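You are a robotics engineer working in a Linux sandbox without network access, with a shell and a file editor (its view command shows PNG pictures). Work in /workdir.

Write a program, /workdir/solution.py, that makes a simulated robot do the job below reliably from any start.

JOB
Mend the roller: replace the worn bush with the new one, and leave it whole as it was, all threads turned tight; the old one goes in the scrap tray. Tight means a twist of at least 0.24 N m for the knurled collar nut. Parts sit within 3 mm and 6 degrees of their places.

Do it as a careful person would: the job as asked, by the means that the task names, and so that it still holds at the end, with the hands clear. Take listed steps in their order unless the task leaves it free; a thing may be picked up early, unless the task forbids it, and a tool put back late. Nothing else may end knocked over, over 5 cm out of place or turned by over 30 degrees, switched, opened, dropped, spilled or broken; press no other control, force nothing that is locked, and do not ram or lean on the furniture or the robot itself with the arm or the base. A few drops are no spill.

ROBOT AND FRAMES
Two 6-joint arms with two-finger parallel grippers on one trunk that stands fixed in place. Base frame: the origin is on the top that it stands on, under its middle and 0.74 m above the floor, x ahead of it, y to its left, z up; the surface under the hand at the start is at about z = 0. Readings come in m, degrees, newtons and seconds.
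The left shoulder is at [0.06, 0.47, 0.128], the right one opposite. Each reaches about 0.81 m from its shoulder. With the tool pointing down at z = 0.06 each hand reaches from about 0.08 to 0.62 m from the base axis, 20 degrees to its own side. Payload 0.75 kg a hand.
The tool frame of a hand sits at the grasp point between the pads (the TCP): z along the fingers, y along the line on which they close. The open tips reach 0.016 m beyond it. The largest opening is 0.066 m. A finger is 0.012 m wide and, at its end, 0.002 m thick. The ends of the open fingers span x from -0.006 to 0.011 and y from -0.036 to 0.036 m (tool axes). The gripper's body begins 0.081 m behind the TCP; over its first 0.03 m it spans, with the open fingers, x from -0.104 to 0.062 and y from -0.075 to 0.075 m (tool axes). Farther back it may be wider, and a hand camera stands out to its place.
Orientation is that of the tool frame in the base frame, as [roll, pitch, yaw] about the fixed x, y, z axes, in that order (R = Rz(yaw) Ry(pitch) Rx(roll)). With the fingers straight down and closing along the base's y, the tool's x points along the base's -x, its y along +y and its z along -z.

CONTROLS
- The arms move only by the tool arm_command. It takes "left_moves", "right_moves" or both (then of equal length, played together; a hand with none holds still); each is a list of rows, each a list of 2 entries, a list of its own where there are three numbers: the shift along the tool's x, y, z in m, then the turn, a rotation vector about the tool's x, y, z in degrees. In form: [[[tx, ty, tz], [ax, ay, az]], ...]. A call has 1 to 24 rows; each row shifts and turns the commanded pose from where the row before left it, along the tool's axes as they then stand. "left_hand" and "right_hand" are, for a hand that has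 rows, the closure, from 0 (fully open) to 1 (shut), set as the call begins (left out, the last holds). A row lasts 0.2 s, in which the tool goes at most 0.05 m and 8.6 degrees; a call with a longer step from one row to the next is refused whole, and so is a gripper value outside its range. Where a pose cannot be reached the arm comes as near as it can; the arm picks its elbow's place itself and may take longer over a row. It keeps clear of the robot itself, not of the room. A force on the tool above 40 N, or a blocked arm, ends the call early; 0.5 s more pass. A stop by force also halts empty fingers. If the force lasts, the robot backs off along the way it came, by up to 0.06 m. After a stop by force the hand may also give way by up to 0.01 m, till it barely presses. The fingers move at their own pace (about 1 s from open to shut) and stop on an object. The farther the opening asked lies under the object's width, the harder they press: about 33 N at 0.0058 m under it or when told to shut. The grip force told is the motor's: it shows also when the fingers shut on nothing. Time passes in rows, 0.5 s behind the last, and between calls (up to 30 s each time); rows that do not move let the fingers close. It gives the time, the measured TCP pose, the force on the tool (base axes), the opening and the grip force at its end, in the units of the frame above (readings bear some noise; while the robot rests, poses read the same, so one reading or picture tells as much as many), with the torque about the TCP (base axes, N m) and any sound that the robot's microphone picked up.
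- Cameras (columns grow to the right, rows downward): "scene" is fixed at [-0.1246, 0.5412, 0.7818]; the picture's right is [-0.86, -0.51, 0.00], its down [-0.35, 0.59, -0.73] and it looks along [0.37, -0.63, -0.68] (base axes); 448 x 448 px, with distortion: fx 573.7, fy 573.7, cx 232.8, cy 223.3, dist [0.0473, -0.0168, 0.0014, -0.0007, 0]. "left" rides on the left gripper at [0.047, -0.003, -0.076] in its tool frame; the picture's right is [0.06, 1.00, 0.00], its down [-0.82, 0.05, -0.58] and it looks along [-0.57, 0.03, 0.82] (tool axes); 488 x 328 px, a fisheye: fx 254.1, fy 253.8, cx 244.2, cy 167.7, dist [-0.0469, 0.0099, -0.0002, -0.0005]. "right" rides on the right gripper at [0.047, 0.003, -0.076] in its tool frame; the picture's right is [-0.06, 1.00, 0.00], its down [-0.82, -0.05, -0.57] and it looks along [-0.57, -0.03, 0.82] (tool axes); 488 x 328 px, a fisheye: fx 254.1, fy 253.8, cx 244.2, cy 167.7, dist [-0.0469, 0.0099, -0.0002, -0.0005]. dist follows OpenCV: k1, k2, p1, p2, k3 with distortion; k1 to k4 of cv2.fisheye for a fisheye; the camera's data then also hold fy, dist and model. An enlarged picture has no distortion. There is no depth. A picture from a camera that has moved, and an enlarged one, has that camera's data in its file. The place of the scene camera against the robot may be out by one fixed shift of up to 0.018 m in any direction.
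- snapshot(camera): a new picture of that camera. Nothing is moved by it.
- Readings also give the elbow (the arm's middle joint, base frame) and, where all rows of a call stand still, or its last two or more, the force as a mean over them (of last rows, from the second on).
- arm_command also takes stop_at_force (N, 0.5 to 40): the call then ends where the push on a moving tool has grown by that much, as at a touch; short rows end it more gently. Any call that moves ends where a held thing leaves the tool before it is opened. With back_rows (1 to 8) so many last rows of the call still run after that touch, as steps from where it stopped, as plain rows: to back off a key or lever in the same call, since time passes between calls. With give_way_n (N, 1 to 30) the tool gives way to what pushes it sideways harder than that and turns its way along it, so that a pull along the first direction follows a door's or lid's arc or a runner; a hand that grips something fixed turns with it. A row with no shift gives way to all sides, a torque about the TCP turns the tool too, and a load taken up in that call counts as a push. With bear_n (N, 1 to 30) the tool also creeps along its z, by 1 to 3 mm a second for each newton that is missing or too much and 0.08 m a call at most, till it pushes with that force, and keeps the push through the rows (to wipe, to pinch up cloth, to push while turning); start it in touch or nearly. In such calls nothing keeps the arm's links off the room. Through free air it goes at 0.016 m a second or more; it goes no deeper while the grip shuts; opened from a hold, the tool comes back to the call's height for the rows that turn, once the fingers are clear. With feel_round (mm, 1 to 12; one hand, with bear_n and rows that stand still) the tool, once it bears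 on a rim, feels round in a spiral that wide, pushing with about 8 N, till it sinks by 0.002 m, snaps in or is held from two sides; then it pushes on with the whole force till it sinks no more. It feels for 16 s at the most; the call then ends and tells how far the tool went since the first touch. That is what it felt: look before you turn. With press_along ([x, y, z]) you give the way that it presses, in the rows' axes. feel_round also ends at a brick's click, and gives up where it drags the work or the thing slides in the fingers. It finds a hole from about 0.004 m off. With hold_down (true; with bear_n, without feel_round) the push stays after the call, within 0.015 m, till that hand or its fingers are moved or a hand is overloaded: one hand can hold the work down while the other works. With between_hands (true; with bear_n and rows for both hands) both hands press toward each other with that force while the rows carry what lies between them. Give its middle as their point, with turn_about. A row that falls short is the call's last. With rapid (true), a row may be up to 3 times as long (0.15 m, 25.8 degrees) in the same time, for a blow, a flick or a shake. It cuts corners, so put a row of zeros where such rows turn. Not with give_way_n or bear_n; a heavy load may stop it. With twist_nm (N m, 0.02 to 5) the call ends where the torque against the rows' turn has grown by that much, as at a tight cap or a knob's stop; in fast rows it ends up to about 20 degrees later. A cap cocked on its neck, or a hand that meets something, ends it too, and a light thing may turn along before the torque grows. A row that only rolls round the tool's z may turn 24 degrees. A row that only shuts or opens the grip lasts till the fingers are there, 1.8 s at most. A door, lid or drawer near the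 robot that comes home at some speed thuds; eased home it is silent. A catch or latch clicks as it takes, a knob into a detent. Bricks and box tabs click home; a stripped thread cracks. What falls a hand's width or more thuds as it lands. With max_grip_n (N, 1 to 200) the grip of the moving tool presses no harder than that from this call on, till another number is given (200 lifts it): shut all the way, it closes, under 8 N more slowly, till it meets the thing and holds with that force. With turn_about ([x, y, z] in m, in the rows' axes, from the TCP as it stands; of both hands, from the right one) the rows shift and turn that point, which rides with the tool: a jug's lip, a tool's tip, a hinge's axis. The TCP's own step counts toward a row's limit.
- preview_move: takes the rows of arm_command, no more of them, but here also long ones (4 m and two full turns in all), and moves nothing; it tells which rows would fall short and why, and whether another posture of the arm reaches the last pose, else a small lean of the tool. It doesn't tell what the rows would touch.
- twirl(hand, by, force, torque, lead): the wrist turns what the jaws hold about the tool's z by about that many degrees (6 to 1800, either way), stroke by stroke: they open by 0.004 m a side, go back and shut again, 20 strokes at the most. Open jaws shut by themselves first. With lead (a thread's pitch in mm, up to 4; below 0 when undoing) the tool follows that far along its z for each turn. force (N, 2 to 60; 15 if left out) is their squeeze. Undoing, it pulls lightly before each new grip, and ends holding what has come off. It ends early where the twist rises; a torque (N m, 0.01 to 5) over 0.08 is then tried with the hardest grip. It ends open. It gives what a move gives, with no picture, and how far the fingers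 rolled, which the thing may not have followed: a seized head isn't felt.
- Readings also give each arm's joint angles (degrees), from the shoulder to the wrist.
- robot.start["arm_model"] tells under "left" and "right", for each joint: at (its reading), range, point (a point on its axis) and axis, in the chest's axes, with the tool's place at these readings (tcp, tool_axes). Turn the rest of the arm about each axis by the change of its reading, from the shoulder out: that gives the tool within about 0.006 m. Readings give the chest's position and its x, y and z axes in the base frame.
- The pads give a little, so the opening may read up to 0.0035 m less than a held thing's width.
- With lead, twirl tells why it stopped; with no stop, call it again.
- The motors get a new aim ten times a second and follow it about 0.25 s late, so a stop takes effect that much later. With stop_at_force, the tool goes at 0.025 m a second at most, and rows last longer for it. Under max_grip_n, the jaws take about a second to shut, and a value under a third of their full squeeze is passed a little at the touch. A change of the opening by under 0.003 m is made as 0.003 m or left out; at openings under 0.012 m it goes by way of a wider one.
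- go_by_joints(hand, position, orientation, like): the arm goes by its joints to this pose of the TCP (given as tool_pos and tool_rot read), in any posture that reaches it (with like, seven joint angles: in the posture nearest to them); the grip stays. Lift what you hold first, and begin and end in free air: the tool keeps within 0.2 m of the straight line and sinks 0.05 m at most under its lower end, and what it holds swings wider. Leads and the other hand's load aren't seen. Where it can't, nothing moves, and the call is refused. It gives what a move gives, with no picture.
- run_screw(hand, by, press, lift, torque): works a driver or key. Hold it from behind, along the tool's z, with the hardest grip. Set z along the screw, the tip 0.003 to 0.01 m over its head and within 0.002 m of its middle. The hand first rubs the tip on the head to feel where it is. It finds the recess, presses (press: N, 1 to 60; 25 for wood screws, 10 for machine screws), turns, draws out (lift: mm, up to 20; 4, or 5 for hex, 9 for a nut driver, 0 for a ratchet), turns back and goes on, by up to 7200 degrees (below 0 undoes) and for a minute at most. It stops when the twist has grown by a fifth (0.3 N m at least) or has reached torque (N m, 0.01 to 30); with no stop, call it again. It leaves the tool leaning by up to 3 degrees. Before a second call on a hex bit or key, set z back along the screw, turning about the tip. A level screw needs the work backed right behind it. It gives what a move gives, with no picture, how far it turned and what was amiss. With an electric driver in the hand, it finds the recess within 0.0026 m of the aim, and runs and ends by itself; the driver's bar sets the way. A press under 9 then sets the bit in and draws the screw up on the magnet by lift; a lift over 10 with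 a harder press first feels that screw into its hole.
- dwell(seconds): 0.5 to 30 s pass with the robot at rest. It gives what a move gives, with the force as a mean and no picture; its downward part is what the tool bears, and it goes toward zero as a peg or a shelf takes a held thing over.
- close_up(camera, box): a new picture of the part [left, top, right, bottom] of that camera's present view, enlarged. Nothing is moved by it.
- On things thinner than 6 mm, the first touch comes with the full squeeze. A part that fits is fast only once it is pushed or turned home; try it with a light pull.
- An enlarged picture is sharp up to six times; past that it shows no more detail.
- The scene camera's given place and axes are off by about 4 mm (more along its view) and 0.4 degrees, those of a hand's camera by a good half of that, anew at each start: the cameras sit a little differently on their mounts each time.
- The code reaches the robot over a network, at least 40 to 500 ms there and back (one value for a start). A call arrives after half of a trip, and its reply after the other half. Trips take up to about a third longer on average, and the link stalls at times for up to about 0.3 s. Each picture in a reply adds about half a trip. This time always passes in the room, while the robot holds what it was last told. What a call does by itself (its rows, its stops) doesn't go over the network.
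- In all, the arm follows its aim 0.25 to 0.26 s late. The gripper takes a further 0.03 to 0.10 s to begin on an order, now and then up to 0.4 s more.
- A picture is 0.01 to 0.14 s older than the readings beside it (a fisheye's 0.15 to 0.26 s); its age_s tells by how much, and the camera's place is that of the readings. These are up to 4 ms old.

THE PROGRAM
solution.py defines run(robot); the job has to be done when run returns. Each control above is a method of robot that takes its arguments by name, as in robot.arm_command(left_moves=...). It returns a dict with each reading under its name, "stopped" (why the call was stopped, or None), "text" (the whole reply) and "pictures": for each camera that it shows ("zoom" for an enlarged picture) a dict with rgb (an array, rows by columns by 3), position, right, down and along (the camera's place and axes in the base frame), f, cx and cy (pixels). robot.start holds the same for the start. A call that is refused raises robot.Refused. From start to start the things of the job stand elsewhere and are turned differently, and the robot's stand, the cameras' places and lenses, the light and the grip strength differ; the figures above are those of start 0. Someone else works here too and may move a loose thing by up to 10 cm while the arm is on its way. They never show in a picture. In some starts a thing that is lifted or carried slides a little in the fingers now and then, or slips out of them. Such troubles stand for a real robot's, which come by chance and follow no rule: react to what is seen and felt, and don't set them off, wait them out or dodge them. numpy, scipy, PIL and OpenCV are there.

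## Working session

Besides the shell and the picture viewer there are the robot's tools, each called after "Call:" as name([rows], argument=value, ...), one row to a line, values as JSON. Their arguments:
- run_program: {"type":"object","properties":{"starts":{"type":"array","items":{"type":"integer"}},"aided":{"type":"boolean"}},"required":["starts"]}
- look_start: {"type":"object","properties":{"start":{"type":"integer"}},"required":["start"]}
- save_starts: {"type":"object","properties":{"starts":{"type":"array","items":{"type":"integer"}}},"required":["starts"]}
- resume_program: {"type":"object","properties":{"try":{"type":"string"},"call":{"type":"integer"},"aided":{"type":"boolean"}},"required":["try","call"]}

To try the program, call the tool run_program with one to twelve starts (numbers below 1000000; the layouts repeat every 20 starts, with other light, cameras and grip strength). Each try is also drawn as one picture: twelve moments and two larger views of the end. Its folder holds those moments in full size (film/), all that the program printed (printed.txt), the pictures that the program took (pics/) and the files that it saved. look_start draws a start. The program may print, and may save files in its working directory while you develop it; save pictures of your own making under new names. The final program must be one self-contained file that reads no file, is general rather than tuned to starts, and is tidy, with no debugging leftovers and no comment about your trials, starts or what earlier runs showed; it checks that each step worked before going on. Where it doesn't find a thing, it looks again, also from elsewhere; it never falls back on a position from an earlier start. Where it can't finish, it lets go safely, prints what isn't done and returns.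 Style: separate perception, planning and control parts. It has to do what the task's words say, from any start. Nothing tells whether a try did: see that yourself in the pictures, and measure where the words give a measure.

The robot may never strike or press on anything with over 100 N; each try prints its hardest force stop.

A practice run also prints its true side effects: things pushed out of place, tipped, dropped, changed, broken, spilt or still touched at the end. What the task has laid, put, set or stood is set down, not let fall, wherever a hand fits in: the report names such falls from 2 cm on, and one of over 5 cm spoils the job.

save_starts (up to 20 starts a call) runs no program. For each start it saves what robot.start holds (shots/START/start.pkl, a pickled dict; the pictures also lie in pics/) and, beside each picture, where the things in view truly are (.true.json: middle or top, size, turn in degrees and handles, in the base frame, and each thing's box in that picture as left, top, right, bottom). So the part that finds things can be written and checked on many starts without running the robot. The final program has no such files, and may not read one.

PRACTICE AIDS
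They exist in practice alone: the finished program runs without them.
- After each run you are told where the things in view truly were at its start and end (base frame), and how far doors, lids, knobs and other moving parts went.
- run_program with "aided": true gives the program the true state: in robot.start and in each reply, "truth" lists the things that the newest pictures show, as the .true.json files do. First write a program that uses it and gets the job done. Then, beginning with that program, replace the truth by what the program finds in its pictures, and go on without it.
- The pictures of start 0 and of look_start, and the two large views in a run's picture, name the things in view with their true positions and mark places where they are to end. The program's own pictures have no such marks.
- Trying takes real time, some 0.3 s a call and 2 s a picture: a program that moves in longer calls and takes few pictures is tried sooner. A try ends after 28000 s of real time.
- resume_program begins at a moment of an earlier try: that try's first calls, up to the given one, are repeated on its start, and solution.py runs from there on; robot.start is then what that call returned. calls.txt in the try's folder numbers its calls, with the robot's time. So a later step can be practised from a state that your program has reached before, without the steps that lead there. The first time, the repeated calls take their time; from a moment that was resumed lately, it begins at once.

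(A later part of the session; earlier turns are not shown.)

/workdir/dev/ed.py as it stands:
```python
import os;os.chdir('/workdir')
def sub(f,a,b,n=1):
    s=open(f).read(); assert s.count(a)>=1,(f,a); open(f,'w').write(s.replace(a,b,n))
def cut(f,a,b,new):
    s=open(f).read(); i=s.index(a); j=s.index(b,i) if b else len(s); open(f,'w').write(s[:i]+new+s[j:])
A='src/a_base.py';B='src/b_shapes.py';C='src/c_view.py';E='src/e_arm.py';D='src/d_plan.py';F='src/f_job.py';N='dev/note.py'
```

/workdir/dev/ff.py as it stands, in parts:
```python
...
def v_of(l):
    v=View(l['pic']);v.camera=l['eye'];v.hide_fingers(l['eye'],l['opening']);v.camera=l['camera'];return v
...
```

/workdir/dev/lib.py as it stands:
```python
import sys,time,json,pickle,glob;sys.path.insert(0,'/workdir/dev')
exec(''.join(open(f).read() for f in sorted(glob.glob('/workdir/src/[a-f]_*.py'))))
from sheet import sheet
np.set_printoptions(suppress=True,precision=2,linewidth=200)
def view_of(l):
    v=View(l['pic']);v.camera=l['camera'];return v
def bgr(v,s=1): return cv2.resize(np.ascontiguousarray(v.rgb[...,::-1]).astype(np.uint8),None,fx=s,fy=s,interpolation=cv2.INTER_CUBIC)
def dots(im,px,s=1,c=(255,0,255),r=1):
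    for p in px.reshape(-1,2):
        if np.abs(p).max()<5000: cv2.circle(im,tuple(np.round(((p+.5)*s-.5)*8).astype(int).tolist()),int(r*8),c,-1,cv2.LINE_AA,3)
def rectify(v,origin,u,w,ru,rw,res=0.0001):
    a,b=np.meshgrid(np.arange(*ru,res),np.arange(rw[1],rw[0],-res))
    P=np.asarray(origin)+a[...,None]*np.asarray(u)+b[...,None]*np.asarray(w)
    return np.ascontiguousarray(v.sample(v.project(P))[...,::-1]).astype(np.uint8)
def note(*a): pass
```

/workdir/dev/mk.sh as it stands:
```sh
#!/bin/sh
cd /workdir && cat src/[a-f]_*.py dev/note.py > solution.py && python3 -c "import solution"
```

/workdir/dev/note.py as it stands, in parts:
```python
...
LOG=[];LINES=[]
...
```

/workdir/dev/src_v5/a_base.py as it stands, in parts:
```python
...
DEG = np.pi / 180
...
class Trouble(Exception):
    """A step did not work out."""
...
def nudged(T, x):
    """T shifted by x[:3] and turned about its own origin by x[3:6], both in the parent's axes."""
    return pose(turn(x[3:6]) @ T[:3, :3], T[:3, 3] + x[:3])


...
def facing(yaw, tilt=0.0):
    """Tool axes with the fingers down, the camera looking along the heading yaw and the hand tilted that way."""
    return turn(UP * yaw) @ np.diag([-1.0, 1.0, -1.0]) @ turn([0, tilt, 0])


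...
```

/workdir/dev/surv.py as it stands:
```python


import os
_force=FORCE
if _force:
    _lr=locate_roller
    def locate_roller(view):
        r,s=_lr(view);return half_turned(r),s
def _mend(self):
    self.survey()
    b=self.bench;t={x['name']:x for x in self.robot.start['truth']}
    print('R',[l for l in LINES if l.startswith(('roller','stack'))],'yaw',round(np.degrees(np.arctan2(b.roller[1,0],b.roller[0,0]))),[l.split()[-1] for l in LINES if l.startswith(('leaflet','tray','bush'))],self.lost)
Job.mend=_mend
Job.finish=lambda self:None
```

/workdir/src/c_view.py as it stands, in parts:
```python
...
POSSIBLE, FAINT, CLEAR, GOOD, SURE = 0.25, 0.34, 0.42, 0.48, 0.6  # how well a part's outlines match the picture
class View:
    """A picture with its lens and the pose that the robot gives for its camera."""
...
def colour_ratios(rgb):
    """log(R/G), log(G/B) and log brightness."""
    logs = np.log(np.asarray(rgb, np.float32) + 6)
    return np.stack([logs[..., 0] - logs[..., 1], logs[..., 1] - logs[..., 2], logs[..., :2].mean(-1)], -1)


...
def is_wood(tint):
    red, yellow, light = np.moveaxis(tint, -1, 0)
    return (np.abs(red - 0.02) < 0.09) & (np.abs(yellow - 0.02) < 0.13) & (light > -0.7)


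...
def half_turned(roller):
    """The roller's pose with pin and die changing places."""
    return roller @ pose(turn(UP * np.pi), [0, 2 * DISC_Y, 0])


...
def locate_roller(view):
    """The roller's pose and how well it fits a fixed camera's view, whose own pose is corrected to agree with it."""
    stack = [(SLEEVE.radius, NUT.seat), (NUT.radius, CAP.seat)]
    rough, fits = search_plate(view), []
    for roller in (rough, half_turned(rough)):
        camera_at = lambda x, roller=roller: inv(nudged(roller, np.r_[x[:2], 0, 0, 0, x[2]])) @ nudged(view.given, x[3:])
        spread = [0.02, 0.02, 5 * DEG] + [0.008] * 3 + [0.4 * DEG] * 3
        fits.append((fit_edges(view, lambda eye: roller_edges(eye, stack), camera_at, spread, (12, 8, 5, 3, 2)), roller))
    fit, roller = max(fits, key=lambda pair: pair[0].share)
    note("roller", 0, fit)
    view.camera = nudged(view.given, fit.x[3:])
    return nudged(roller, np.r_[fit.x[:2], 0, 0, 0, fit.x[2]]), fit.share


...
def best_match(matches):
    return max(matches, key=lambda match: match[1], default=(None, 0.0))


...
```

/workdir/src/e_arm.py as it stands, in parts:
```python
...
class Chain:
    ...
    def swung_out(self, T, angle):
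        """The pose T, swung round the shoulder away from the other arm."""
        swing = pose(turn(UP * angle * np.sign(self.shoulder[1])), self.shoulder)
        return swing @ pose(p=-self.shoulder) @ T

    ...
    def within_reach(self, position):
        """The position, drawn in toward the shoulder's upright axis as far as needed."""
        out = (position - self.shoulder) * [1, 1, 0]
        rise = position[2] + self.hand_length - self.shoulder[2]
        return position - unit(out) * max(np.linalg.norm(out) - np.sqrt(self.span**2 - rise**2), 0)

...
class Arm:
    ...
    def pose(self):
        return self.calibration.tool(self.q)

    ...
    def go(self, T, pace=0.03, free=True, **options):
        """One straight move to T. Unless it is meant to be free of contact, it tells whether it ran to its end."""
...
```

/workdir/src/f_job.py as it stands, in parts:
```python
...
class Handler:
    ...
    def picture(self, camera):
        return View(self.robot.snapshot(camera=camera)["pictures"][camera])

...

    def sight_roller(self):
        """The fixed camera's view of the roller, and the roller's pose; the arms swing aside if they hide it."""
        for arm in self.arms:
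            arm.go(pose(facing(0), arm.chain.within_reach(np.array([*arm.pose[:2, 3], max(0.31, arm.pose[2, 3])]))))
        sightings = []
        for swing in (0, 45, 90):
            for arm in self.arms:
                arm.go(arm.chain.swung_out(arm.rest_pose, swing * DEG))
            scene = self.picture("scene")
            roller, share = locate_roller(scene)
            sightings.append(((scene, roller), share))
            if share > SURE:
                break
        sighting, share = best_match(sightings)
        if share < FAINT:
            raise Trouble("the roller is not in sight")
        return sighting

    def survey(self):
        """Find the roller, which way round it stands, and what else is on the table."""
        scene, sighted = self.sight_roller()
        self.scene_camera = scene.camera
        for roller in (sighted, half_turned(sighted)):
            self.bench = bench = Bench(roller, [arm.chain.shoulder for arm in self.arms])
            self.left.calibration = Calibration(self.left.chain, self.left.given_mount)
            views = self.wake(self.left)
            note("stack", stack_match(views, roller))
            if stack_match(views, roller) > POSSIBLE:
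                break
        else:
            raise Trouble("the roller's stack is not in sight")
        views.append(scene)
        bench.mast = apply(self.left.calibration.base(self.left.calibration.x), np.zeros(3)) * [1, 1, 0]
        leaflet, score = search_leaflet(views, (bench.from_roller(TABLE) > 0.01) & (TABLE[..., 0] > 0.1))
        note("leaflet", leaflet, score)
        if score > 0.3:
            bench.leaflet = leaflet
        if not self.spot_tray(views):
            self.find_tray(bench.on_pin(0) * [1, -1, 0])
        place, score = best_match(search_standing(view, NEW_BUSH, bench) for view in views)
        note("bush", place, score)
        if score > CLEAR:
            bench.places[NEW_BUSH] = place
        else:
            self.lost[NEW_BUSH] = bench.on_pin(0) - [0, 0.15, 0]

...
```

View /workdir/dev/a.png

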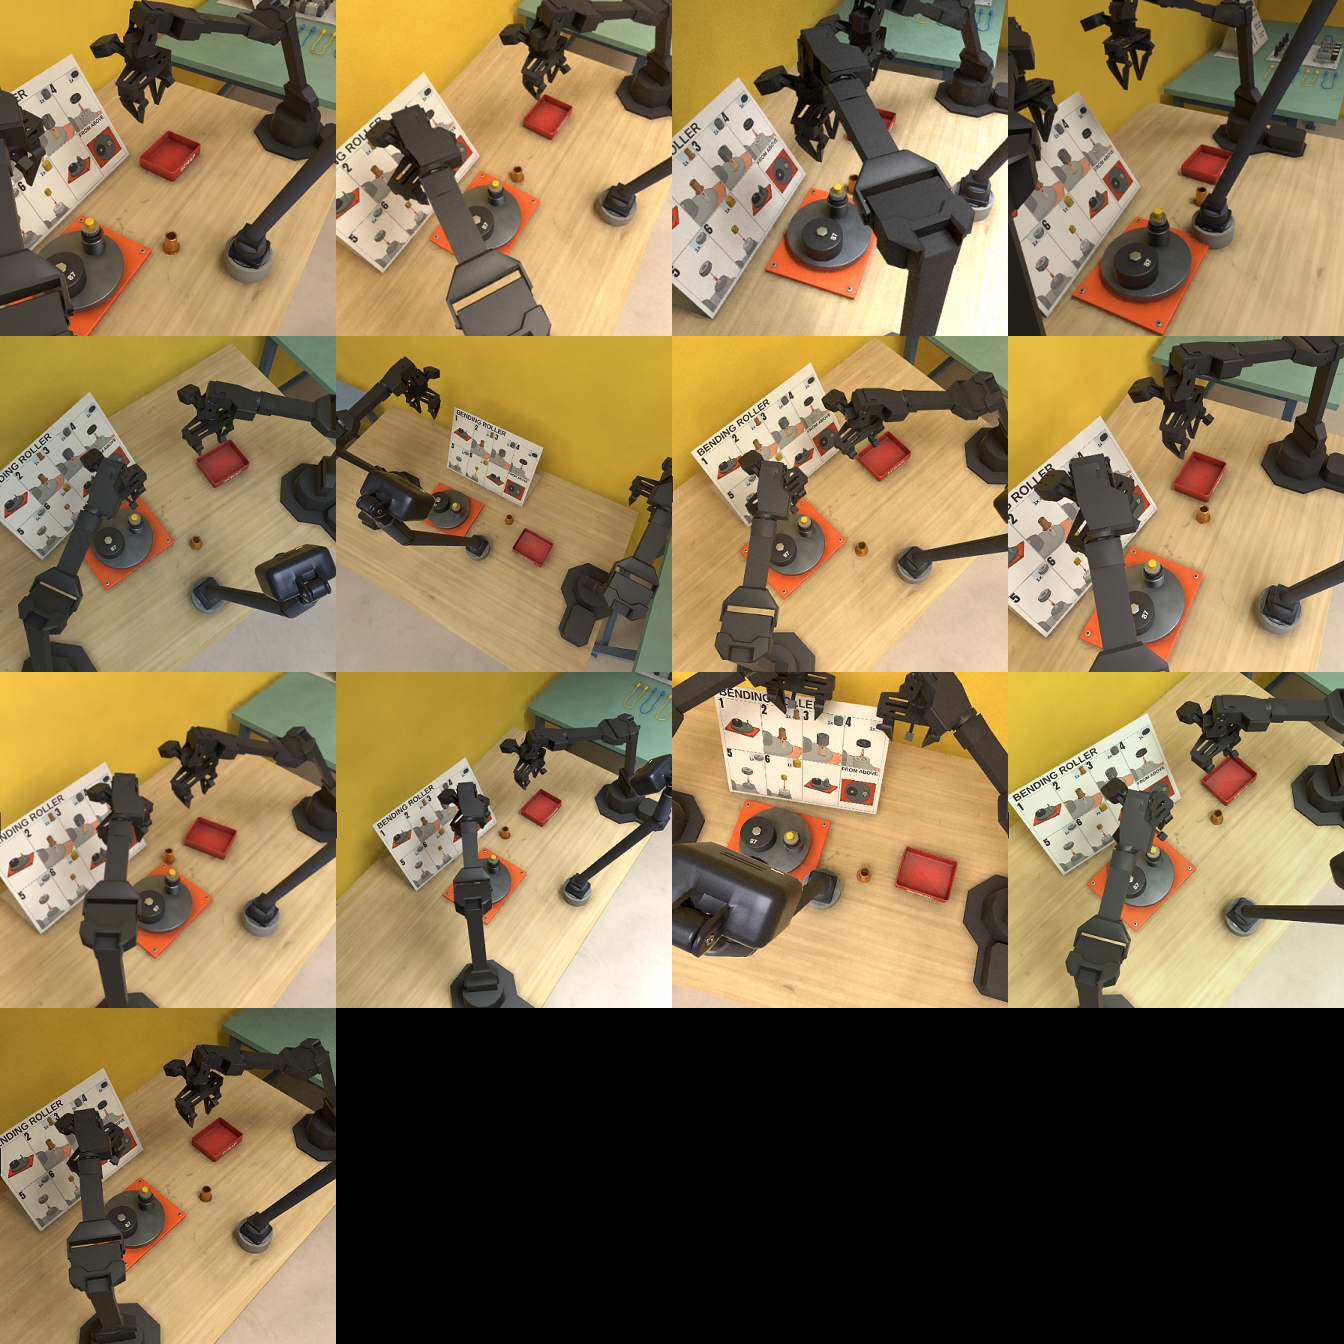

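```bash
cd /workdir; python3 - <<'EOF'
exec(open('/workdir/dev/ed.py').read())
cut(F,"    def sight_roller(self):","        for roller in (sighted, half_turned(sighted)):",'''    def sight_roller(self):
        """The roller's pose, and the fixed camera's views of it; the arms swing aside if they hide too much."""
        scenes = [View(self.robot.start["pictures"]["scene"])]
        for arm in self.arms:
            arm.go(pose(facing(0), arm.chain.within_reach(np.array([*arm.pose[:2, 3], max(0.31, arm.pose[2, 3])]))))
        for swing in (0, 45, 90):
            for arm in self.arms:
                arm.go(arm.chain.swung_out(arm.rest_pose, swing * DEG))
            scenes.append(self.picture("scene"))
            (roller, self.scene_camera), share = best_match(locate_roller(scene) for scene in scenes)
            if share > GOOD:
                break
        if share < FAINT:
            raise Trouble("the roller is not in sight")
        for scene in scenes:
            scene.camera = self.scene_camera
        return roller, scenes

    def survey(self):
        """Find the roller, which way round it stands, and what else is on the table."""
        sighted, scenes = self.sight_roller()
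''')
sub(F,"        views.append(scene)\n","        views += scenes\n")
sub(C,'''    """The roller's pose and how well it fits a fixed camera's view, whose own pose is corrected to agree with it."""''','''    """The roller's pose with the fixed camera's, corrected to agree with it, and how well they fit that camera's view."""''')
sub(C,'''    view.camera = nudged(view.given, fit.x[3:])
    return nudged(roller, np.r_[fit.x[:2], 0, 0, 0, fit.x[2]]), fit.share''','''    return (nudged(roller, np.r_[fit.x[:2], 0, 0, 0, fit.x[2]]), nudged(view.given, fit.x[3:])), fit.share''')
EOF
sed -i 's/r,s=_lr(view);return half_turned(r),s/(r,c),s=_lr(view);return (half_turned(r),c),s/' dev/surv.py; dev/mk.sh
```

```text
(no output)
```

Call:
run_program(starts=[128,136,141,145,146,155,156,159,166,138,152,171], aided=true)

```text
start 128: the program ran to its end; ended at 1281 s after 610 calls; force stops 0; side effects: none; picture: runs/038_start128/film.png
truly, at the start (base frame, m): new bush middle [0.285, 0.043, 0.022], turned -103.0 degrees; steel sleeve middle [0.29, 0.15, 0.058], turned -90.0 degrees; thrust collar middle [0.29, 0.15, 0.084], turned -90.0 degrees; knurled collar nut middle [0.29, 0.15, 0.097], turned -90.0 degrees; grease nipple cap middle [0.29, 0.15, 0.113], turned -90.0 degrees; scrap tray top [0.31, -0.2, 0.004], turned -93.0 degrees; roller leaflet middle [0.525, 0.242, 0.133], turned -92.0 degrees; scrap tray middle [0.31, -0.2, 0.018], turned -93.0 degrees
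truly, at the end (base frame, m): steel sleeve middle [0.291, 0.15, 0.058], turned -19.0 degrees; thrust collar middle [0.29, 0.149, 0.084], turned -90.0 degrees; knurled collar nut middle [0.29, 0.15, 0.097], turned 119.0 degrees; grease nipple cap middle [0.29, 0.15, 0.113], turned -90.0 degrees; worn bush middle [0.311, -0.2, 0.026], turned -91.0 degrees; scrap tray top [0.31, -0.2, 0.004], turned -93.0 degrees; scrap tray middle [0.31, -0.2, 0.018], turned -93.0 degrees; roller leaflet middle [0.525, 0.242, 0.133], turned -92.0 degrees
Trouble: the steel sleeve does not go on the pin.
The roller is mended and the worn bush is in the scrap tray.
cpu 116 pics 107

start 136: the program ran to its end; ended at 1001 s after 518 calls; force stops 0; side effects: none; picture: runs/038_start136/film.png
truly, at the start (base frame, m): new bush middle [0.068, -0.096, 0.022], turned -116.0 degrees; steel sleeve middle [0.09, 0.1, 0.058], turned -90.0 degrees; thrust collar middle [0.09, 0.1, 0.084], turned -90.0 degrees; knurled collar nut middle [0.09, 0.1, 0.097], turned -90.0 degrees; grease nipple cap middle [0.09, 0.1, 0.113], turned -90.0 degrees; scrap tray top [0.11, -0.25, 0.004], turned -93.0 degrees; roller leaflet middle [0.319, 0.134, 0.133], turned -84.0 degrees; scrap tray middle [0.11, -0.25, 0.018], turned -93.0 degrees
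truly, at the end (base frame, m): new bush middle [0.09, 0.1, 0.056], turned -102.0 degrees; steel sleeve middle [0.09, 0.1, 0.058], turned -87.0 degrees; thrust collar middle [0.09, 0.099, 0.084], turned -75.0 degrees; knurled collar nut middle [0.09, 0.1, 0.097], turned 100.0 degrees; grease nipple cap middle [0.09, 0.1, 0.113], turned -90.0 degrees; worn bush middle [0.11, -0.244, 0.026], turned -91.0 degrees; scrap tray top [0.11, -0.25, 0.004], turned -93.0 degrees; scrap tray middle [0.11, -0.25, 0.018], turned -93.0 degrees; roller leaflet middle [0.319, 0.134, 0.133], turned -84.0 degrees
The roller is mended and the worn bush is in the scrap tray.
cpu 68 pics 89

start 141: the program ran to its end; ended at 970 s after 479 calls; force stops 0; side effects: none; picture: runs/038_start141/film.png
truly, at the start (base frame, m): new bush middle [0.175, -0.054, 0.022], turned 128.0 degrees; steel sleeve middle [0.09, 0.15, 0.058], turned -90.0 degrees; thrust collar middle [0.09, 0.15, 0.084], turned -90.0 degrees; knurled collar nut middle [0.09, 0.15, 0.097], turned -90.0 degrees; grease nipple cap middle [0.09, 0.15, 0.113], turned -90.0 degrees; scrap tray top [0.11, -0.2, 0.004], turned -93.0 degrees; roller leaflet middle [0.366, 0.134, 0.133], turned -92.0 degrees
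truly, at the end (base frame, m): steel sleeve middle [0.09, 0.15, 0.058], turned -87.0 degrees; thrust collar middle [0.09, 0.15, 0.084], turned -90.0 degrees; knurled collar nut middle [0.09, 0.15, 0.097], turned 117.0 degrees; grease nipple cap middle [0.09, 0.15, 0.113], turned -90.0 degrees; worn bush middle [0.109, -0.2, 0.026], turned 91.0 degrees; scrap tray top [0.11, -0.2, 0.004], turned -93.0 degrees; roller leaflet middle [0.366, 0.134, 0.133], turned -92.0 degrees; scrap tray middle [0.11, -0.2, 0.018], turned -93.0 degrees
The roller is mended and the worn bush is in the scrap tray.
cpu 62 pics 86

start 145: the program ran to its end; ended at 937 s after 511 calls; force stops 0; side effects: none; picture: runs/038_start145/film.png
truly, at the start (base frame, m): new bush middle [0.141, 0.07, 0.022], turned 142.0 degrees; steel sleeve middle [0.29, 0.15, 0.058], turned -90.0 degrees; thrust collar middle [0.29, 0.15, 0.084], turned -90.0 degrees; knurled collar nut middle [0.29, 0.15, 0.097], turned -90.0 degrees; grease nipple cap middle [0.29, 0.15, 0.113], turned -90.0 degrees; scrap tray top [0.31, -0.2, 0.004], turned -93.0 degrees; scrap tray middle [0.31, -0.2, 0.018], turned -93.0 degrees; roller leaflet middle [0.526, 0.053, 0.133], turned -90.0 degrees
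truly, at the end (base frame, m): steel sleeve middle [0.29, 0.149, 0.058], turned -89.0 degrees; thrust collar middle [0.29, 0.149, 0.084], turned -89.0 degrees; knurled collar nut middle [0.29, 0.15, 0.097], turned 102.0 degrees; grease nipple cap middle [0.29, 0.15, 0.113], turned -90.0 degrees; worn bush middle [0.311, -0.2, 0.026], turned -90.0 degrees; scrap tray top [0.31, -0.2, 0.004], turned -93.0 degrees; scrap tray middle [0.31, -0.2, 0.018], turned -93.0 degrees
The roller is mended and the worn bush is in the scrap tray.
cpu 62 pics 85

start 146: the program ran to its end; ended at 1261 s after 552 calls; force stops 0; side effects: none; picture: runs/038_start146/film.png
truly, at the start (base frame, m): new bush middle [0.253, -0.179, 0.022], turned -76.0 degrees; steel sleeve middle [0.29, 0.05, 0.058], turned -90.0 degrees; thrust collar middle [0.29, 0.05, 0.084], turned -90.0 degrees; knurled collar nut middle [0.29, 0.05, 0.097], turned -90.0 degrees; grease nipple cap middle [0.29, 0.05, 0.113], turned -90.0 degrees; scrap tray top [0.31, -0.3, 0.004], turned -93.0 degrees; roller leaflet middle [0.513, 0.032, 0.133], turned -101.0 degrees; scrap tray middle [0.31, -0.3, 0.018], turned -93.0 degrees
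truly, at the end (base frame, m): steel sleeve middle [0.291, 0.049, 0.058], turned -90.0 degrees; thrust collar middle [0.29, 0.049, 0.084], turned -90.0 degrees; knurled collar nut middle [0.29, 0.05, 0.097], turned 97.0 degrees; grease nipple cap middle [0.29, 0.05, 0.113], turned -90.0 degrees; worn bush middle [0.31, -0.299, 0.026], turned -92.0 degrees; scrap tray top [0.31, -0.3, 0.004], turned -93.0 degrees; scrap tray middle [0.31, -0.3, 0.018], turned -93.0 degrees
The roller is mended and the worn bush is in the scrap tray.
cpu 69 pics 90

start 155: the program ran to its end; ended at 1716 s after 614 calls; force stops 0; side effects: br roller on the floor; picture: runs/038_start155/film.png
truly, at the start (base frame, m): new bush middle [0.357, -0.066, 0.022], turned 174.0 degrees; steel sleeve middle [0.29, 0.1, 0.058], turned -90.0 degrees; thrust collar middle [0.29, 0.1, 0.084], turned -90.0 degrees; knurled collar nut middle [0.29, 0.1, 0.097], turned -90.0 degrees; grease nipple cap middle [0.29, 0.1, 0.113], turned -90.0 degrees; scrap tray top [0.31, -0.25, 0.004], turned -93.0 degrees; scrap tray middle [0.31, -0.25, 0.018], turned -93.0 degrees; roller leaflet middle [0.544, 0.098, 0.133], turned -98.0 degrees
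truly, at the end (base frame, m): new bush middle [0.29, 0.1, 0.056], turned 133.0 degrees; thrust collar middle [0.321, 0.575, 0.005], turned -90.0 degrees; knurled collar nut middle [0.392, 0.525, 0.008], turned 105.0 degrees; grease nipple cap middle [0.369, 0.315, 0.008], turned -122.0 degrees; worn bush middle [0.312, -0.25, 0.026], turned -108.0 degrees; scrap tray top [0.31, -0.25, 0.004], turned -93.0 degrees; scrap tray middle [0.31, -0.25, 0.018], turned -93.0 degrees
Trouble: the worn bush slipped from the right hand.
SLIP worn bush near [340.2  -1.4  63.5] truth [([0.332, -0.016, 0.022], 0)]
Trouble: the steel sleeve slipped from the left hand.
SLIP steel sleeve near [251.7 399.8 112.7] truth [([0.206, 0.759, 0.025], 90)]
Trouble: the fingers missed the steel sleeve.
Trouble: the fingers missed the steel sleeve.
Trouble: the fingers missed the steel sleeve.
Trouble: the fingers missed the steel sleeve.
Stopped: the fingers missed the steel sleeve.
Not done: fitting the steel sleeve, fitting the thrust collar, fitting the collar nut, fitting the grease nipple cap.
cpu 536 pics 162

start 156: the program ran to its end; ended at 1079 s after 576 calls; force stops 0; side effects: none; picture: runs/038_start156/film.png
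truly, at the start (base frame, m): new bush middle [0.068, -0.096, 0.022], turned -116.0 degrees; steel sleeve middle [0.09, 0.1, 0.058], turned -90.0 degrees; thrust collar middle [0.09, 0.1, 0.084], turned -90.0 degrees; knurled collar nut middle [0.09, 0.1, 0.097], turned -90.0 degrees; grease nipple cap middle [0.09, 0.1, 0.113], turned -90.0 degrees; scrap tray top [0.11, -0.25, 0.004], turned -93.0 degrees; roller leaflet middle [0.319, 0.134, 0.133], turned -84.0 degrees; scrap tray middle [0.11, -0.25, 0.018], turned -93.0 degrees
truly, at the end (base frame, m): steel sleeve middle [0.09, 0.1, 0.058], turned -85.0 degrees; thrust collar middle [0.09, 0.1, 0.084], turned -99.0 degrees; knurled collar nut middle [0.09, 0.1, 0.097], turned 122.0 degrees; grease nipple cap middle [0.09, 0.1, 0.113], turned -90.0 degrees; worn bush middle [0.11, -0.245, 0.026], turned -92.0 degrees; scrap tray top [0.11, -0.25, 0.004], turned -93.0 degrees; roller leaflet middle [0.319, 0.134, 0.133], turned -84.0 degrees; scrap tray middle [0.11, -0.25, 0.018], turned -93.0 degrees
The roller is mended and the worn bush is in the scrap tray.
cpu 70 pics 89

start 159: the program ran to its end; ended at 1111 s after 528 calls; force stops 0; side effects: none; picture: runs/038_start159/film.png
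truly, at the start (base frame, m): new bush middle [0.153, 0.032, 0.022], turned -174.0 degrees; steel sleeve middle [0.19, 0.15, 0.058], turned -90.0 degrees; thrust collar middle [0.19, 0.15, 0.084], turned -90.0 degrees; knurled collar nut middle [0.19, 0.15, 0.097], turned -90.0 degrees; grease nipple cap middle [0.19, 0.15, 0.113], turned -90.0 degrees; scrap tray top [0.21, -0.2, 0.004], turned -93.0 degrees; roller leaflet middle [0.429, 0.09, 0.133], turned -98.0 degrees; scrap tray middle [0.21, -0.2, 0.018], turned -93.0 degrees
truly, at the end (base frame, m): new bush middle [0.19, 0.15, 0.056], turned -175.0 degrees; steel sleeve middle [0.191, 0.15, 0.058], turned -87.0 degrees; thrust collar middle [0.19, 0.15, 0.084], turned -91.0 degrees; knurled collar nut middle [0.19, 0.15, 0.097], turned -103.0 degrees; grease nipple cap middle [0.19, 0.15, 0.113], turned -91.0 degrees; worn bush middle [0.211, -0.196, 0.026], turned -90.0 degrees; scrap tray top [0.21, -0.2, 0.004], turned -93.0 degrees; scrap tray middle [0.21, -0.2, 0.018], turned -93.0 degrees; roller leaflet middle [0.429, 0.09, 0.133], turned -98.0 degrees
The roller is mended and the worn bush is in the scrap tray.
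cpu 62 pics 84

start 166: the program ran to its end; ended at 1182 s after 532 calls; force stops 0; side effects: none; picture: runs/038_start166/film.png
truly, at the start (base frame, m): new bush middle [0.253, -0.179, 0.022], turned -76.0 degrees; steel sleeve middle [0.29, 0.05, 0.058], turned -90.0 degrees; thrust collar middle [0.29, 0.05, 0.084], turned -90.0 degrees; knurled collar nut middle [0.29, 0.05, 0.097], turned -90.0 degrees; grease nipple cap middle [0.29, 0.05, 0.113], turned -90.0 degrees; scrap tray top [0.31, -0.3, 0.004], turned -93.0 degrees; scrap tray middle [0.31, -0.3, 0.018], turned -93.0 degrees; roller leaflet middle [0.513, 0.032, 0.133], turned -101.0 degrees
truly, at the end (base frame, m): steel sleeve middle [0.29, 0.049, 0.058], turned -89.0 degrees; thrust collar middle [0.29, 0.049, 0.084], turned -90.0 degrees; knurled collar nut middle [0.29, 0.05, 0.097], turned 96.0 degrees; grease nipple cap middle [0.29, 0.05, 0.113], turned -89.0 degrees; worn bush middle [0.31, -0.3, 0.026], turned -91.0 degrees; scrap tray top [0.31, -0.3, 0.004], turned -93.0 degrees; scrap tray middle [0.31, -0.3, 0.018], turned -93.0 degrees
The roller is mended and the worn bush is in the scrap tray.
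cpu 68 pics 90

start 138: the program ran to its end; ended at 958 s after 504 calls; force stops 0; side effects: none; picture: runs/038_start138/film.png
truly, at the start (base frame, m): new bush middle [0.149, -0.069, 0.022], turned 134.0 degrees; steel sleeve middle [0.29, 0.05, 0.058], turned -90.0 degrees; thrust collar middle [0.29, 0.05, 0.084], turned -90.0 degrees; knurled collar nut middle [0.29, 0.05, 0.097], turned -90.0 degrees; grease nipple cap middle [0.29, 0.05, 0.113], turned -90.0 degrees; scrap tray top [0.31, -0.3, 0.004], turned -93.0 degrees; scrap tray middle [0.31, -0.3, 0.018], turned -93.0 degrees; roller leaflet middle [0.523, 0.15, 0.133], turned -77.0 degrees
truly, at the end (base frame, m): steel sleeve middle [0.291, 0.049, 0.058], turned -87.0 degrees; thrust collar middle [0.29, 0.049, 0.084], turned -90.0 degrees; knurled collar nut middle [0.29, 0.05, 0.097], turned 101.0 degrees; grease nipple cap middle [0.29, 0.05, 0.113], turned -62.0 degrees; worn bush middle [0.31, -0.299, 0.026], turned -95.0 degrees; scrap tray top [0.31, -0.3, 0.004], turned -93.0 degrees; scrap tray middle [0.31, -0.3, 0.018], turned -93.0 degrees
The roller is mended and the worn bush is in the scrap tray.
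cpu 59 pics 85

start 152: the program ran to its end; ended at 998 s after 530 calls; force stops 0; side effects: none; picture: runs/038_start152/film.png
truly, at the start (base frame, m): new bush middle [0.337, 0.008, 0.022], turned -159.0 degrees; steel sleeve middle [0.24, 0.1, 0.058], turned -90.0 degrees; thrust collar middle [0.24, 0.1, 0.084], turned -90.0 degrees; knurled collar nut middle [0.24, 0.1, 0.097], turned -90.0 degrees; grease nipple cap middle [0.24, 0.1, 0.113], turned -90.0 degrees; scrap tray top [0.286, -0.137, 0.004], turned 15.0 degrees; scrap tray middle [0.286, -0.137, 0.018], turned 15.0 degrees; roller leaflet middle [0.522, 0.224, 0.133], turned -90.0 degrees
truly, at the end (base frame, m): steel sleeve middle [0.24, 0.099, 0.058], turned -88.0 degrees; thrust collar middle [0.24, 0.099, 0.084], turned -91.0 degrees; knurled collar nut middle [0.24, 0.1, 0.097], turned 118.0 degrees; grease nipple cap middle [0.24, 0.1, 0.113], turned -90.0 degrees; worn bush middle [0.287, -0.136, 0.026], turned -91.0 degrees; scrap tray top [0.286, -0.137, 0.004], turned 15.0 degrees; roller leaflet middle [0.522, 0.224, 0.133], turned -90.0 degrees; scrap tray middle [0.286, -0.137, 0.018], turned 15.0 degrees
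The roller is mended and the worn bush is in the scrap tray.
cpu 61 pics 86

start 171: the program ran to its end; ended at 874 s after 481 calls; force stops 0; side effects: none; picture: runs/038_start171/film.png
truly, at the start (base frame, m): new bush middle [0.194, -0.011, 0.022], turned -125.0 degrees; steel sleeve middle [0.29, 0.15, 0.058], turned -90.0 degrees; thrust collar middle [0.29, 0.15, 0.084], turned -90.0 degrees; knurled collar nut middle [0.29, 0.15, 0.097], turned -90.0 degrees; grease nipple cap middle [0.29, 0.15, 0.113], turned -90.0 degrees; scrap tray top [0.31, -0.2, 0.004], turned -93.0 degrees; scrap tray middle [0.31, -0.2, 0.018], turned -93.0 degrees; roller leaflet middle [0.56, 0.204, 0.133], turned -90.0 degrees
truly, at the end (base frame, m): steel sleeve middle [0.291, 0.15, 0.058], turned -89.0 degrees; thrust collar middle [0.29, 0.149, 0.084], turned -90.0 degrees; knurled collar nut middle [0.29, 0.15, 0.097], turned 105.0 degrees; grease nipple cap middle [0.29, 0.15, 0.113], turned -91.0 degrees; worn bush middle [0.311, -0.201, 0.026], turned -90.0 degrees; scrap tray top [0.31, -0.2, 0.004], turned -93.0 degrees; scrap tray middle [0.31, -0.2, 0.018], turned -93.0 degrees
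The roller is mended and the worn bush is in the scrap tray.
cpu 59 pics 85
```

```bash
cd /workdir; grep -n "SLIP\|TROUBLE\|^find\|^pick_up\|^set_down\|^put_on\|^take_off" runs/038_start155/notes.txt | cut -c1-150 | head -60; n=$(grep -n "SLIP steel" runs/038_start155/notes.txt | head -1 | cut -d: -f1); sed -n "$((n-16)),$((n+50))p" runs/038_start155/notes.txt | cut -c1-190
```

```text
11:take_off grease nipple cap call 13
17:set_down left left [192.6 162.1   0. ]  call 23
21:set_down left left [192.6 162.1   0. ]  call 27
25:set_down left left [192.6 162.1   0. ]  call 29
29:set_down left left [192.6 162.1   0. ]  call 30
33:set_down left left [192.6 162.1   0. ]  call 32
37:set_down left left [192.6 162.1   0. ]  call 34
41:set_down left left [192.6 162.1   0. ]  call 36
45:set_down left left [192.6 162.1   0. ]  call 38
49:set_down left left [192.6 162.1   0. ]  call 40
53:set_down left left [192.6 162.1   0. ]  call 44
57:set_down left left [192.6 162.1   0. ]  call 46
61:set_down left left [192.6 162.1   0. ]  call 48
65:set_down left left [192.6 162.1   0. ]  call 51
69:set_down left left [192.6 162.1   0. ]  call 53
73:set_down left left [192.6 162.1   0. ]  call 55
77:set_down left left [192.6 162.1   0. ]  call 57
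81:set_down left left [192.6 162.1   0. ]  call 59
115:set_down left left [192.6 162.1   0. ]  call 155
119:set_down left left [192.6 162.1   0. ]  call 159
130:take_off thrust collar call 171
135:set_down left left [192.6 162.1   0. ]  call 185
139:set_down left left [192.6 162.1   0. ]  call 187
149:take_off steel sleeve call 198
154:set_down left left [192.6 162.1   0. ]  call 210
164:take_off worn bush call 223
169:set_down left right [280. -20.   0.] call 235
173:set_down left right [280. -20.   0.] call 239
184:pick_up right worn bush call 251
192:TROUBLE the worn bush slipped from the right hand
194:SLIP worn bush near [340.2  -1.4  63.5] truth [([0.332, -0.016, 0.022], 0)]
195:find worn bush call 278
216:pick_up right worn bush call 314
230:pick_up right new bush call 338
233:set_down right left [280. -20.   0.] call 345
243:pick_up left new bush call 356
246:put_on new bush call 368
256:pick_up left steel sleeve call 384
259:put_on steel sleeve call 395
261:TROUBLE the steel sleeve slipped from the left hand
263:SLIP steel sleeve near [251.7 399.8 112.7] truth [([0.206, 0.759, 0.025], 90)]
266:find steel sleeve call 403
298:pick_up left steel sleeve call 442
302:find steel sleeve call 445
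308:pick_up left steel sleeve call 451
312:find steel sleeve call 454
318:pick_up left steel sleeve call 460
322:find steel sleeve call 464
329:pick_up left steel sleeve call 471
333:find steel sleeve call 473
341:pick_up left steel sleeve call 481
345:find steel sleeve call 484
353:pick_up left steel sleeve call 494
356:pick_up left steel sleeve call 496
359:TROUBLE the fingers missed the steel sleeve
361:find steel sleeve call 510
367:pick_up left steel sleeve call 516
370:pick_up left steel sleeve call 518
373:TROUBLE the fingers missed the steel sleeve
375:find steel sleeve call 532
  held new bush [-0.4  0.2 34. ] [-0.1 -0.2] 0.77 0.0267
  look 89 left t 870.7 fix [ 0.2  0.  -0.4] 0.94 105 at [  1.7   2.  167.7] 0
  held new bush [-0.2  0.2 33.9] [-0.2 -0.2] 0.79 0.0267
  look 90 left t 877.5 fix [ 0.1 -0.2 -0. ] 0.96 81 at [ -0.2  -0.3 118.3] 0
  entered [-0.4 -0.1 -1.3] [ 0. -0.  0.] [ 1.9 -2.2 -0.8]
  push depth 3.2 lag 6.8 moved 0.5 F 10.1 give 6.5
  seat [0.4 0.  3.6] [-0.1 -0.2  0.1] [0.1 0.4 9.8]
  look 91 left t 894.7 fix [-0.1  0.1 -0. ] 0.86 138 at [ -0.7   0.2 150.5] 0
  height new bush [292.6 102.1  35.5] 0.66
pick_up left steel sleeve call 384
  look 92 left t 904.1 fix [0. 0. 0.] 0.0 0 at [-65.8 500.5  85. ] 0
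  spot steel sleeve [222.4 600.3   1.1] 0.75
put_on steel sleeve call 395
  ! 396 arm_command ['stopped in row 16 (left hand): the held thing left the tool; the commanded pose is now the measured one']
TROUBLE the steel sleeve slipped from the left hand
recover  call 396
SLIP steel sleeve near [251.7 399.8 112.7] truth [([0.206, 0.759, 0.025], 90)]
  ! 399 arm_command ['heard: thud, thud']
  ! 400 arm_command ['heard: thud']
find steel sleeve call 403
  look 93 left t 934.0 fix [-0.1  0.5  0.4] 0.69 44 at [-41.6 298.9 169.9] 0
  guess steel sleeve [215. 460.  20.] 1.04
  look 94 left t 942.4 fix [0. 0. 0.] 0.0 0 at [-13.6 364.5 118.9] 96
  look 95 left t 948.0 fix [ 0.1  0.2 -0.4] 0.79 41 at [-49.6 267.6 120.5] -4
  examined steel sleeve [176.  456.   34.6] tilt 49 dir 160 0.21 truth [([-0.736, 2.313, -0.715], 90, 91.0)]
  guess steel sleeve [270. 345.  20.] 1.01
  look 96 left t 965.1 fix [-0.1 -0.7 -0.1] 1.0 37 at [ 33.4 220.2 118.1] 69
  look 97 left t 971.1 fix [ 0.3  1.2 -0. ] 0.79 124 at [-49.2 193.9 119.8] -31
  examined steel sleeve [291.  317.   28.5] tilt 90 dir -2 0.16 truth [([-0.736, 2.313, -0.715], 90, 91.0)]
  look 98 left t 994.8 fix [0. 0. 0.] 0.0 0 at [-37.2 298.9 169.8] 110
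  guess steel sleeve [275. 375.  20.] 1.11
  look 99 left t 999.7 fix [0. 0. 0.] 0.0 0 at [ 41.8 257.5 119.5] 76
  look 100 left t 1005.6 fix [-0.4  0.3 -0.1] 0.97 30 at [  8.7 327.8 119.7] -24
  examined steel sleeve [303.  392.   27.5] tilt 90 dir 0 0.11 truth [([-0.736, 2.313, -0.715], 90, 91.0)]
  guess steel sleeve [230. 460.  20.] 0.93
  look 101 left t 1033.3 fix [0. 0. 0.] 0.0 0 at [ -1.5 364.  119. ] 97
  look 102 left t 1039.2 fix [-0.   0.4 -0.1] 0.57 50 at [-65.1 240.4 119.8] -3
  examined steel sleeve [205.  456.   34.6] tilt 54 dir -178 0.23 truth [([-0.736, 2.313, -0.715], 90, 91.0)]
  look 103 left t 1059.3 fix [-0.2  0.4  0.2] 0.73 102 at [-38.3 297.9 170.6] -110
  guess steel sleeve [ 15. 135.  20.] 1.03
  look 104 left t 1070.5 fix [-0.9  0.4  0. ] 0.84 117 at [-279.2   98.5  116.1] 2
  look 105 left t 1076.2 fix [ 0.1  0.5 -0.1] 0.94 47 at [-217.3   26.1  119.8] -97
  examined steel sleeve [-12.  105.   20.5] tilt 90 dir 2 -0.04 truth [([-0.736, 2.313, -0.715], 90, 91.0)]
  guess steel sleeve [ 230. -245.   20.] 1.09
  look 106 right t 1102.0 fix [0. 0. 0.] 0.0 0 at [ -93.4 -399.2  119.6] 153
  look 107 right t 1107.7 fix [-0.3 -0.1 -0.4] 0.8 69 at [-113.7 -311.6  119.3] 53
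  examined steel sleeve [ 244.  -211.    32.5] tilt 90 dir 169 0.23 truth [([-0.736, 2.313, -0.715], 90, 91.0)]
  guess steel sleeve [280. 330.  20.] 1.05
  look 108 left t 1137.0 fix [-0.2  0.  -0.2] 1.0 38 at [-64.3 251.9 118.5] 67
  look 109 left t 1142.4 fix [0.4 0.3 0.2] 0.84 145 at [-42.5 177.8 120.3] -32
  examined steel sleeve [308.  308.   21.5] tilt 83 dir -92 0.39 truth []
pick_up left steel sleeve call 442
  look 110 left t 1162.2 fix [ 0.2 -0.6 -0.5] 0.98 58 at [ 16.7 207.   78.6] 88
  spot steel sleeve (array([323.9, 323.3,  19. ]), array([-0. , -1. ,  0.1])) 0.23
  search steel sleeve [419.7 275.3   0.1] 0.15
find steel sleeve call 445
  look 111 left t 1169.5 fix [-0.2  0.2  1. ] 0.9 94 at [ 16.5 206.9 170.3] 0
  guess steel sleeve [295. 315.  20.] 0.95
  look 112 left t 1177.3 fix [-0.8 -0.1  0.3] 0.98 54 at [-50.6 235.9 121. ] 66
  look 113 left t 1182.7 fix [ 0.5  0.1 -0.1] 0.87 159 at [-28.1 164.1 118.6] -33
  examined steel sleeve [309.  306.   22.5] tilt 87 dir -90 0.35 truth []
pick_up left steel sleeve call 451
  look 114 left t 1204.7 fix [ 0.2 -0.6 -0.5] 0.98 59 at [ 18.6 204.6  81.7] 90
  spot steel sleeve (array([323.9, 321.6,  21.3]), array([-0. , -1. ,  0.1])) 0.26
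  search steel sleeve [270.1 301.6   0.1] 0.14
find steel sleeve call 454
  look 115 left t 1211.6 fix [0.  0.2 1.1] 0.93 100 at [ 18.5 204.7 169.8] 0
```

```bash
cd /workdir; sed -n "11,40p" runs/038_start155/notes.txt | cut -c1-150; grep -c "bare" runs/03[3-8]*/notes.txt | awk -F: '$2>6{print}'; cd dev; cat > wood.py <<'EOF'
from ff import *
d=sys.argv[1];LOG,SC=pickle.load(open('/workdir/runs/%s/log.pkl'%d,'rb'));ims=[]
for k in map(int,sys.argv[2:]):
    v=v_of(LOG[k]);im=bgr(v,1);m=im.copy();m[~is_wood(v.tints)]=(255,0,0);ims.append(np.vstack([im,m]))
    r=colour_ratios(cv2.GaussianBlur(v.rgb,(0,0),.8));print((r-v.tints)[0,0])
cv2.imwrite('a.png',np.hstack(ims))
EOF
python3 wood.py 038_start155 7 9 14
```

```text
take_off grease nipple cap call 13
  look 4 left t 40.9 fix [-0.9  0.4 -0.2] 0.86 138 at [  3.5   2.2 151.3] 0
  look 5 left t 48.1 fix [ 0.  -0.3  0. ] 0.88 99 at [  3.   -0.1 124.2] 0
  ! 22 arm_command ['heard: pop']
  held grease nipple cap [ 2.3  0.  19.2] [-0.2 -0.1] 0.6 0.017
  look 6 left t 51.9 fix [-0.2  0.1 -0.2] 0.94 96 at [  2.8   0.1 144.6] 0
set_down left left [192.6 162.1   0. ]  call 23
  held grease nipple cap [ 2.4  0.  18.8] [ 0.2 -0.1] 0.59 0.017
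  look 7 left t 59.3 fix [-0.3  1.   0.2] 0.85 55 at [-151.8  149.5  130.9] 0
  bare [140. 160.   0.] seen 1.00 other 1.00
set_down left left [192.6 162.1   0. ]  call 27
  held grease nipple cap [ 2.4  0.  18.7] [ 0.4 -0.1] 0.6 0.017
  look 8 left t 62.7 fix [0. 0. 0.] 0.77 20 at [-151.8   60.5  129.5] 0
  bare [140. 250.   0.] seen 1.00 other 1.00
set_down left left [192.6 162.1   0. ]  call 29
  held grease nipple cap [ 2.3  0.  18.9] [ 0.4 -0.1] 0.59 0.017
  look 9 left t 62.7 fix [0. 0. 0.] 0.85 22 at [-151.8   60.5  129.5] 0
  bare [140.  70.   0.] seen 1.00 other 1.00
set_down left left [192.6 162.1   0. ]  call 30
  held grease nipple cap [ 2.2  0.1 19.1] [ 0.4 -0.1] 0.62 0.017
  look 10 left t 67.6 fix [0. 0. 0.] 0.68 13 at [-231.4   -1.1  129.1] 0
  bare [ 60. 190.   0.] seen 1.00 other 1.00
set_down left left [192.6 162.1   0. ]  call 32
  held grease nipple cap [ 2.   0.1 19.6] [-0.2 -0.1] 0.57 0.017
  look 11 left t 73.0 fix [-0.2  0.1 -0.3] 0.97 34 at [-38.3 304.  126.6] -30
  bare [210. 330.   0.] seen 1.00 other 1.00
set_down left left [192.6 162.1   0. ]  call 34
  held grease nipple cap [ 2.4  0.1 18.5] [ 0.  -0.1] 0.6 0.017
  look 12 left t 78.3 fix [-0.1  0.2 -0.2] 0.88 87 at [-101.7  -26.9  125.2] 0
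  bare [190. -20.   0.] seen 1.00 other 1.00
runs/034_start129/notes.txt:7
runs/034_start130/notes.txt:7
runs/034_start134/notes.txt:8
runs/038_start128/notes.txt:7
runs/038_start155/notes.txt:25
[0.22 0.3  5.07]
[0.2  0.42 5.2 ]
[0.07 0.36 4.92]
```

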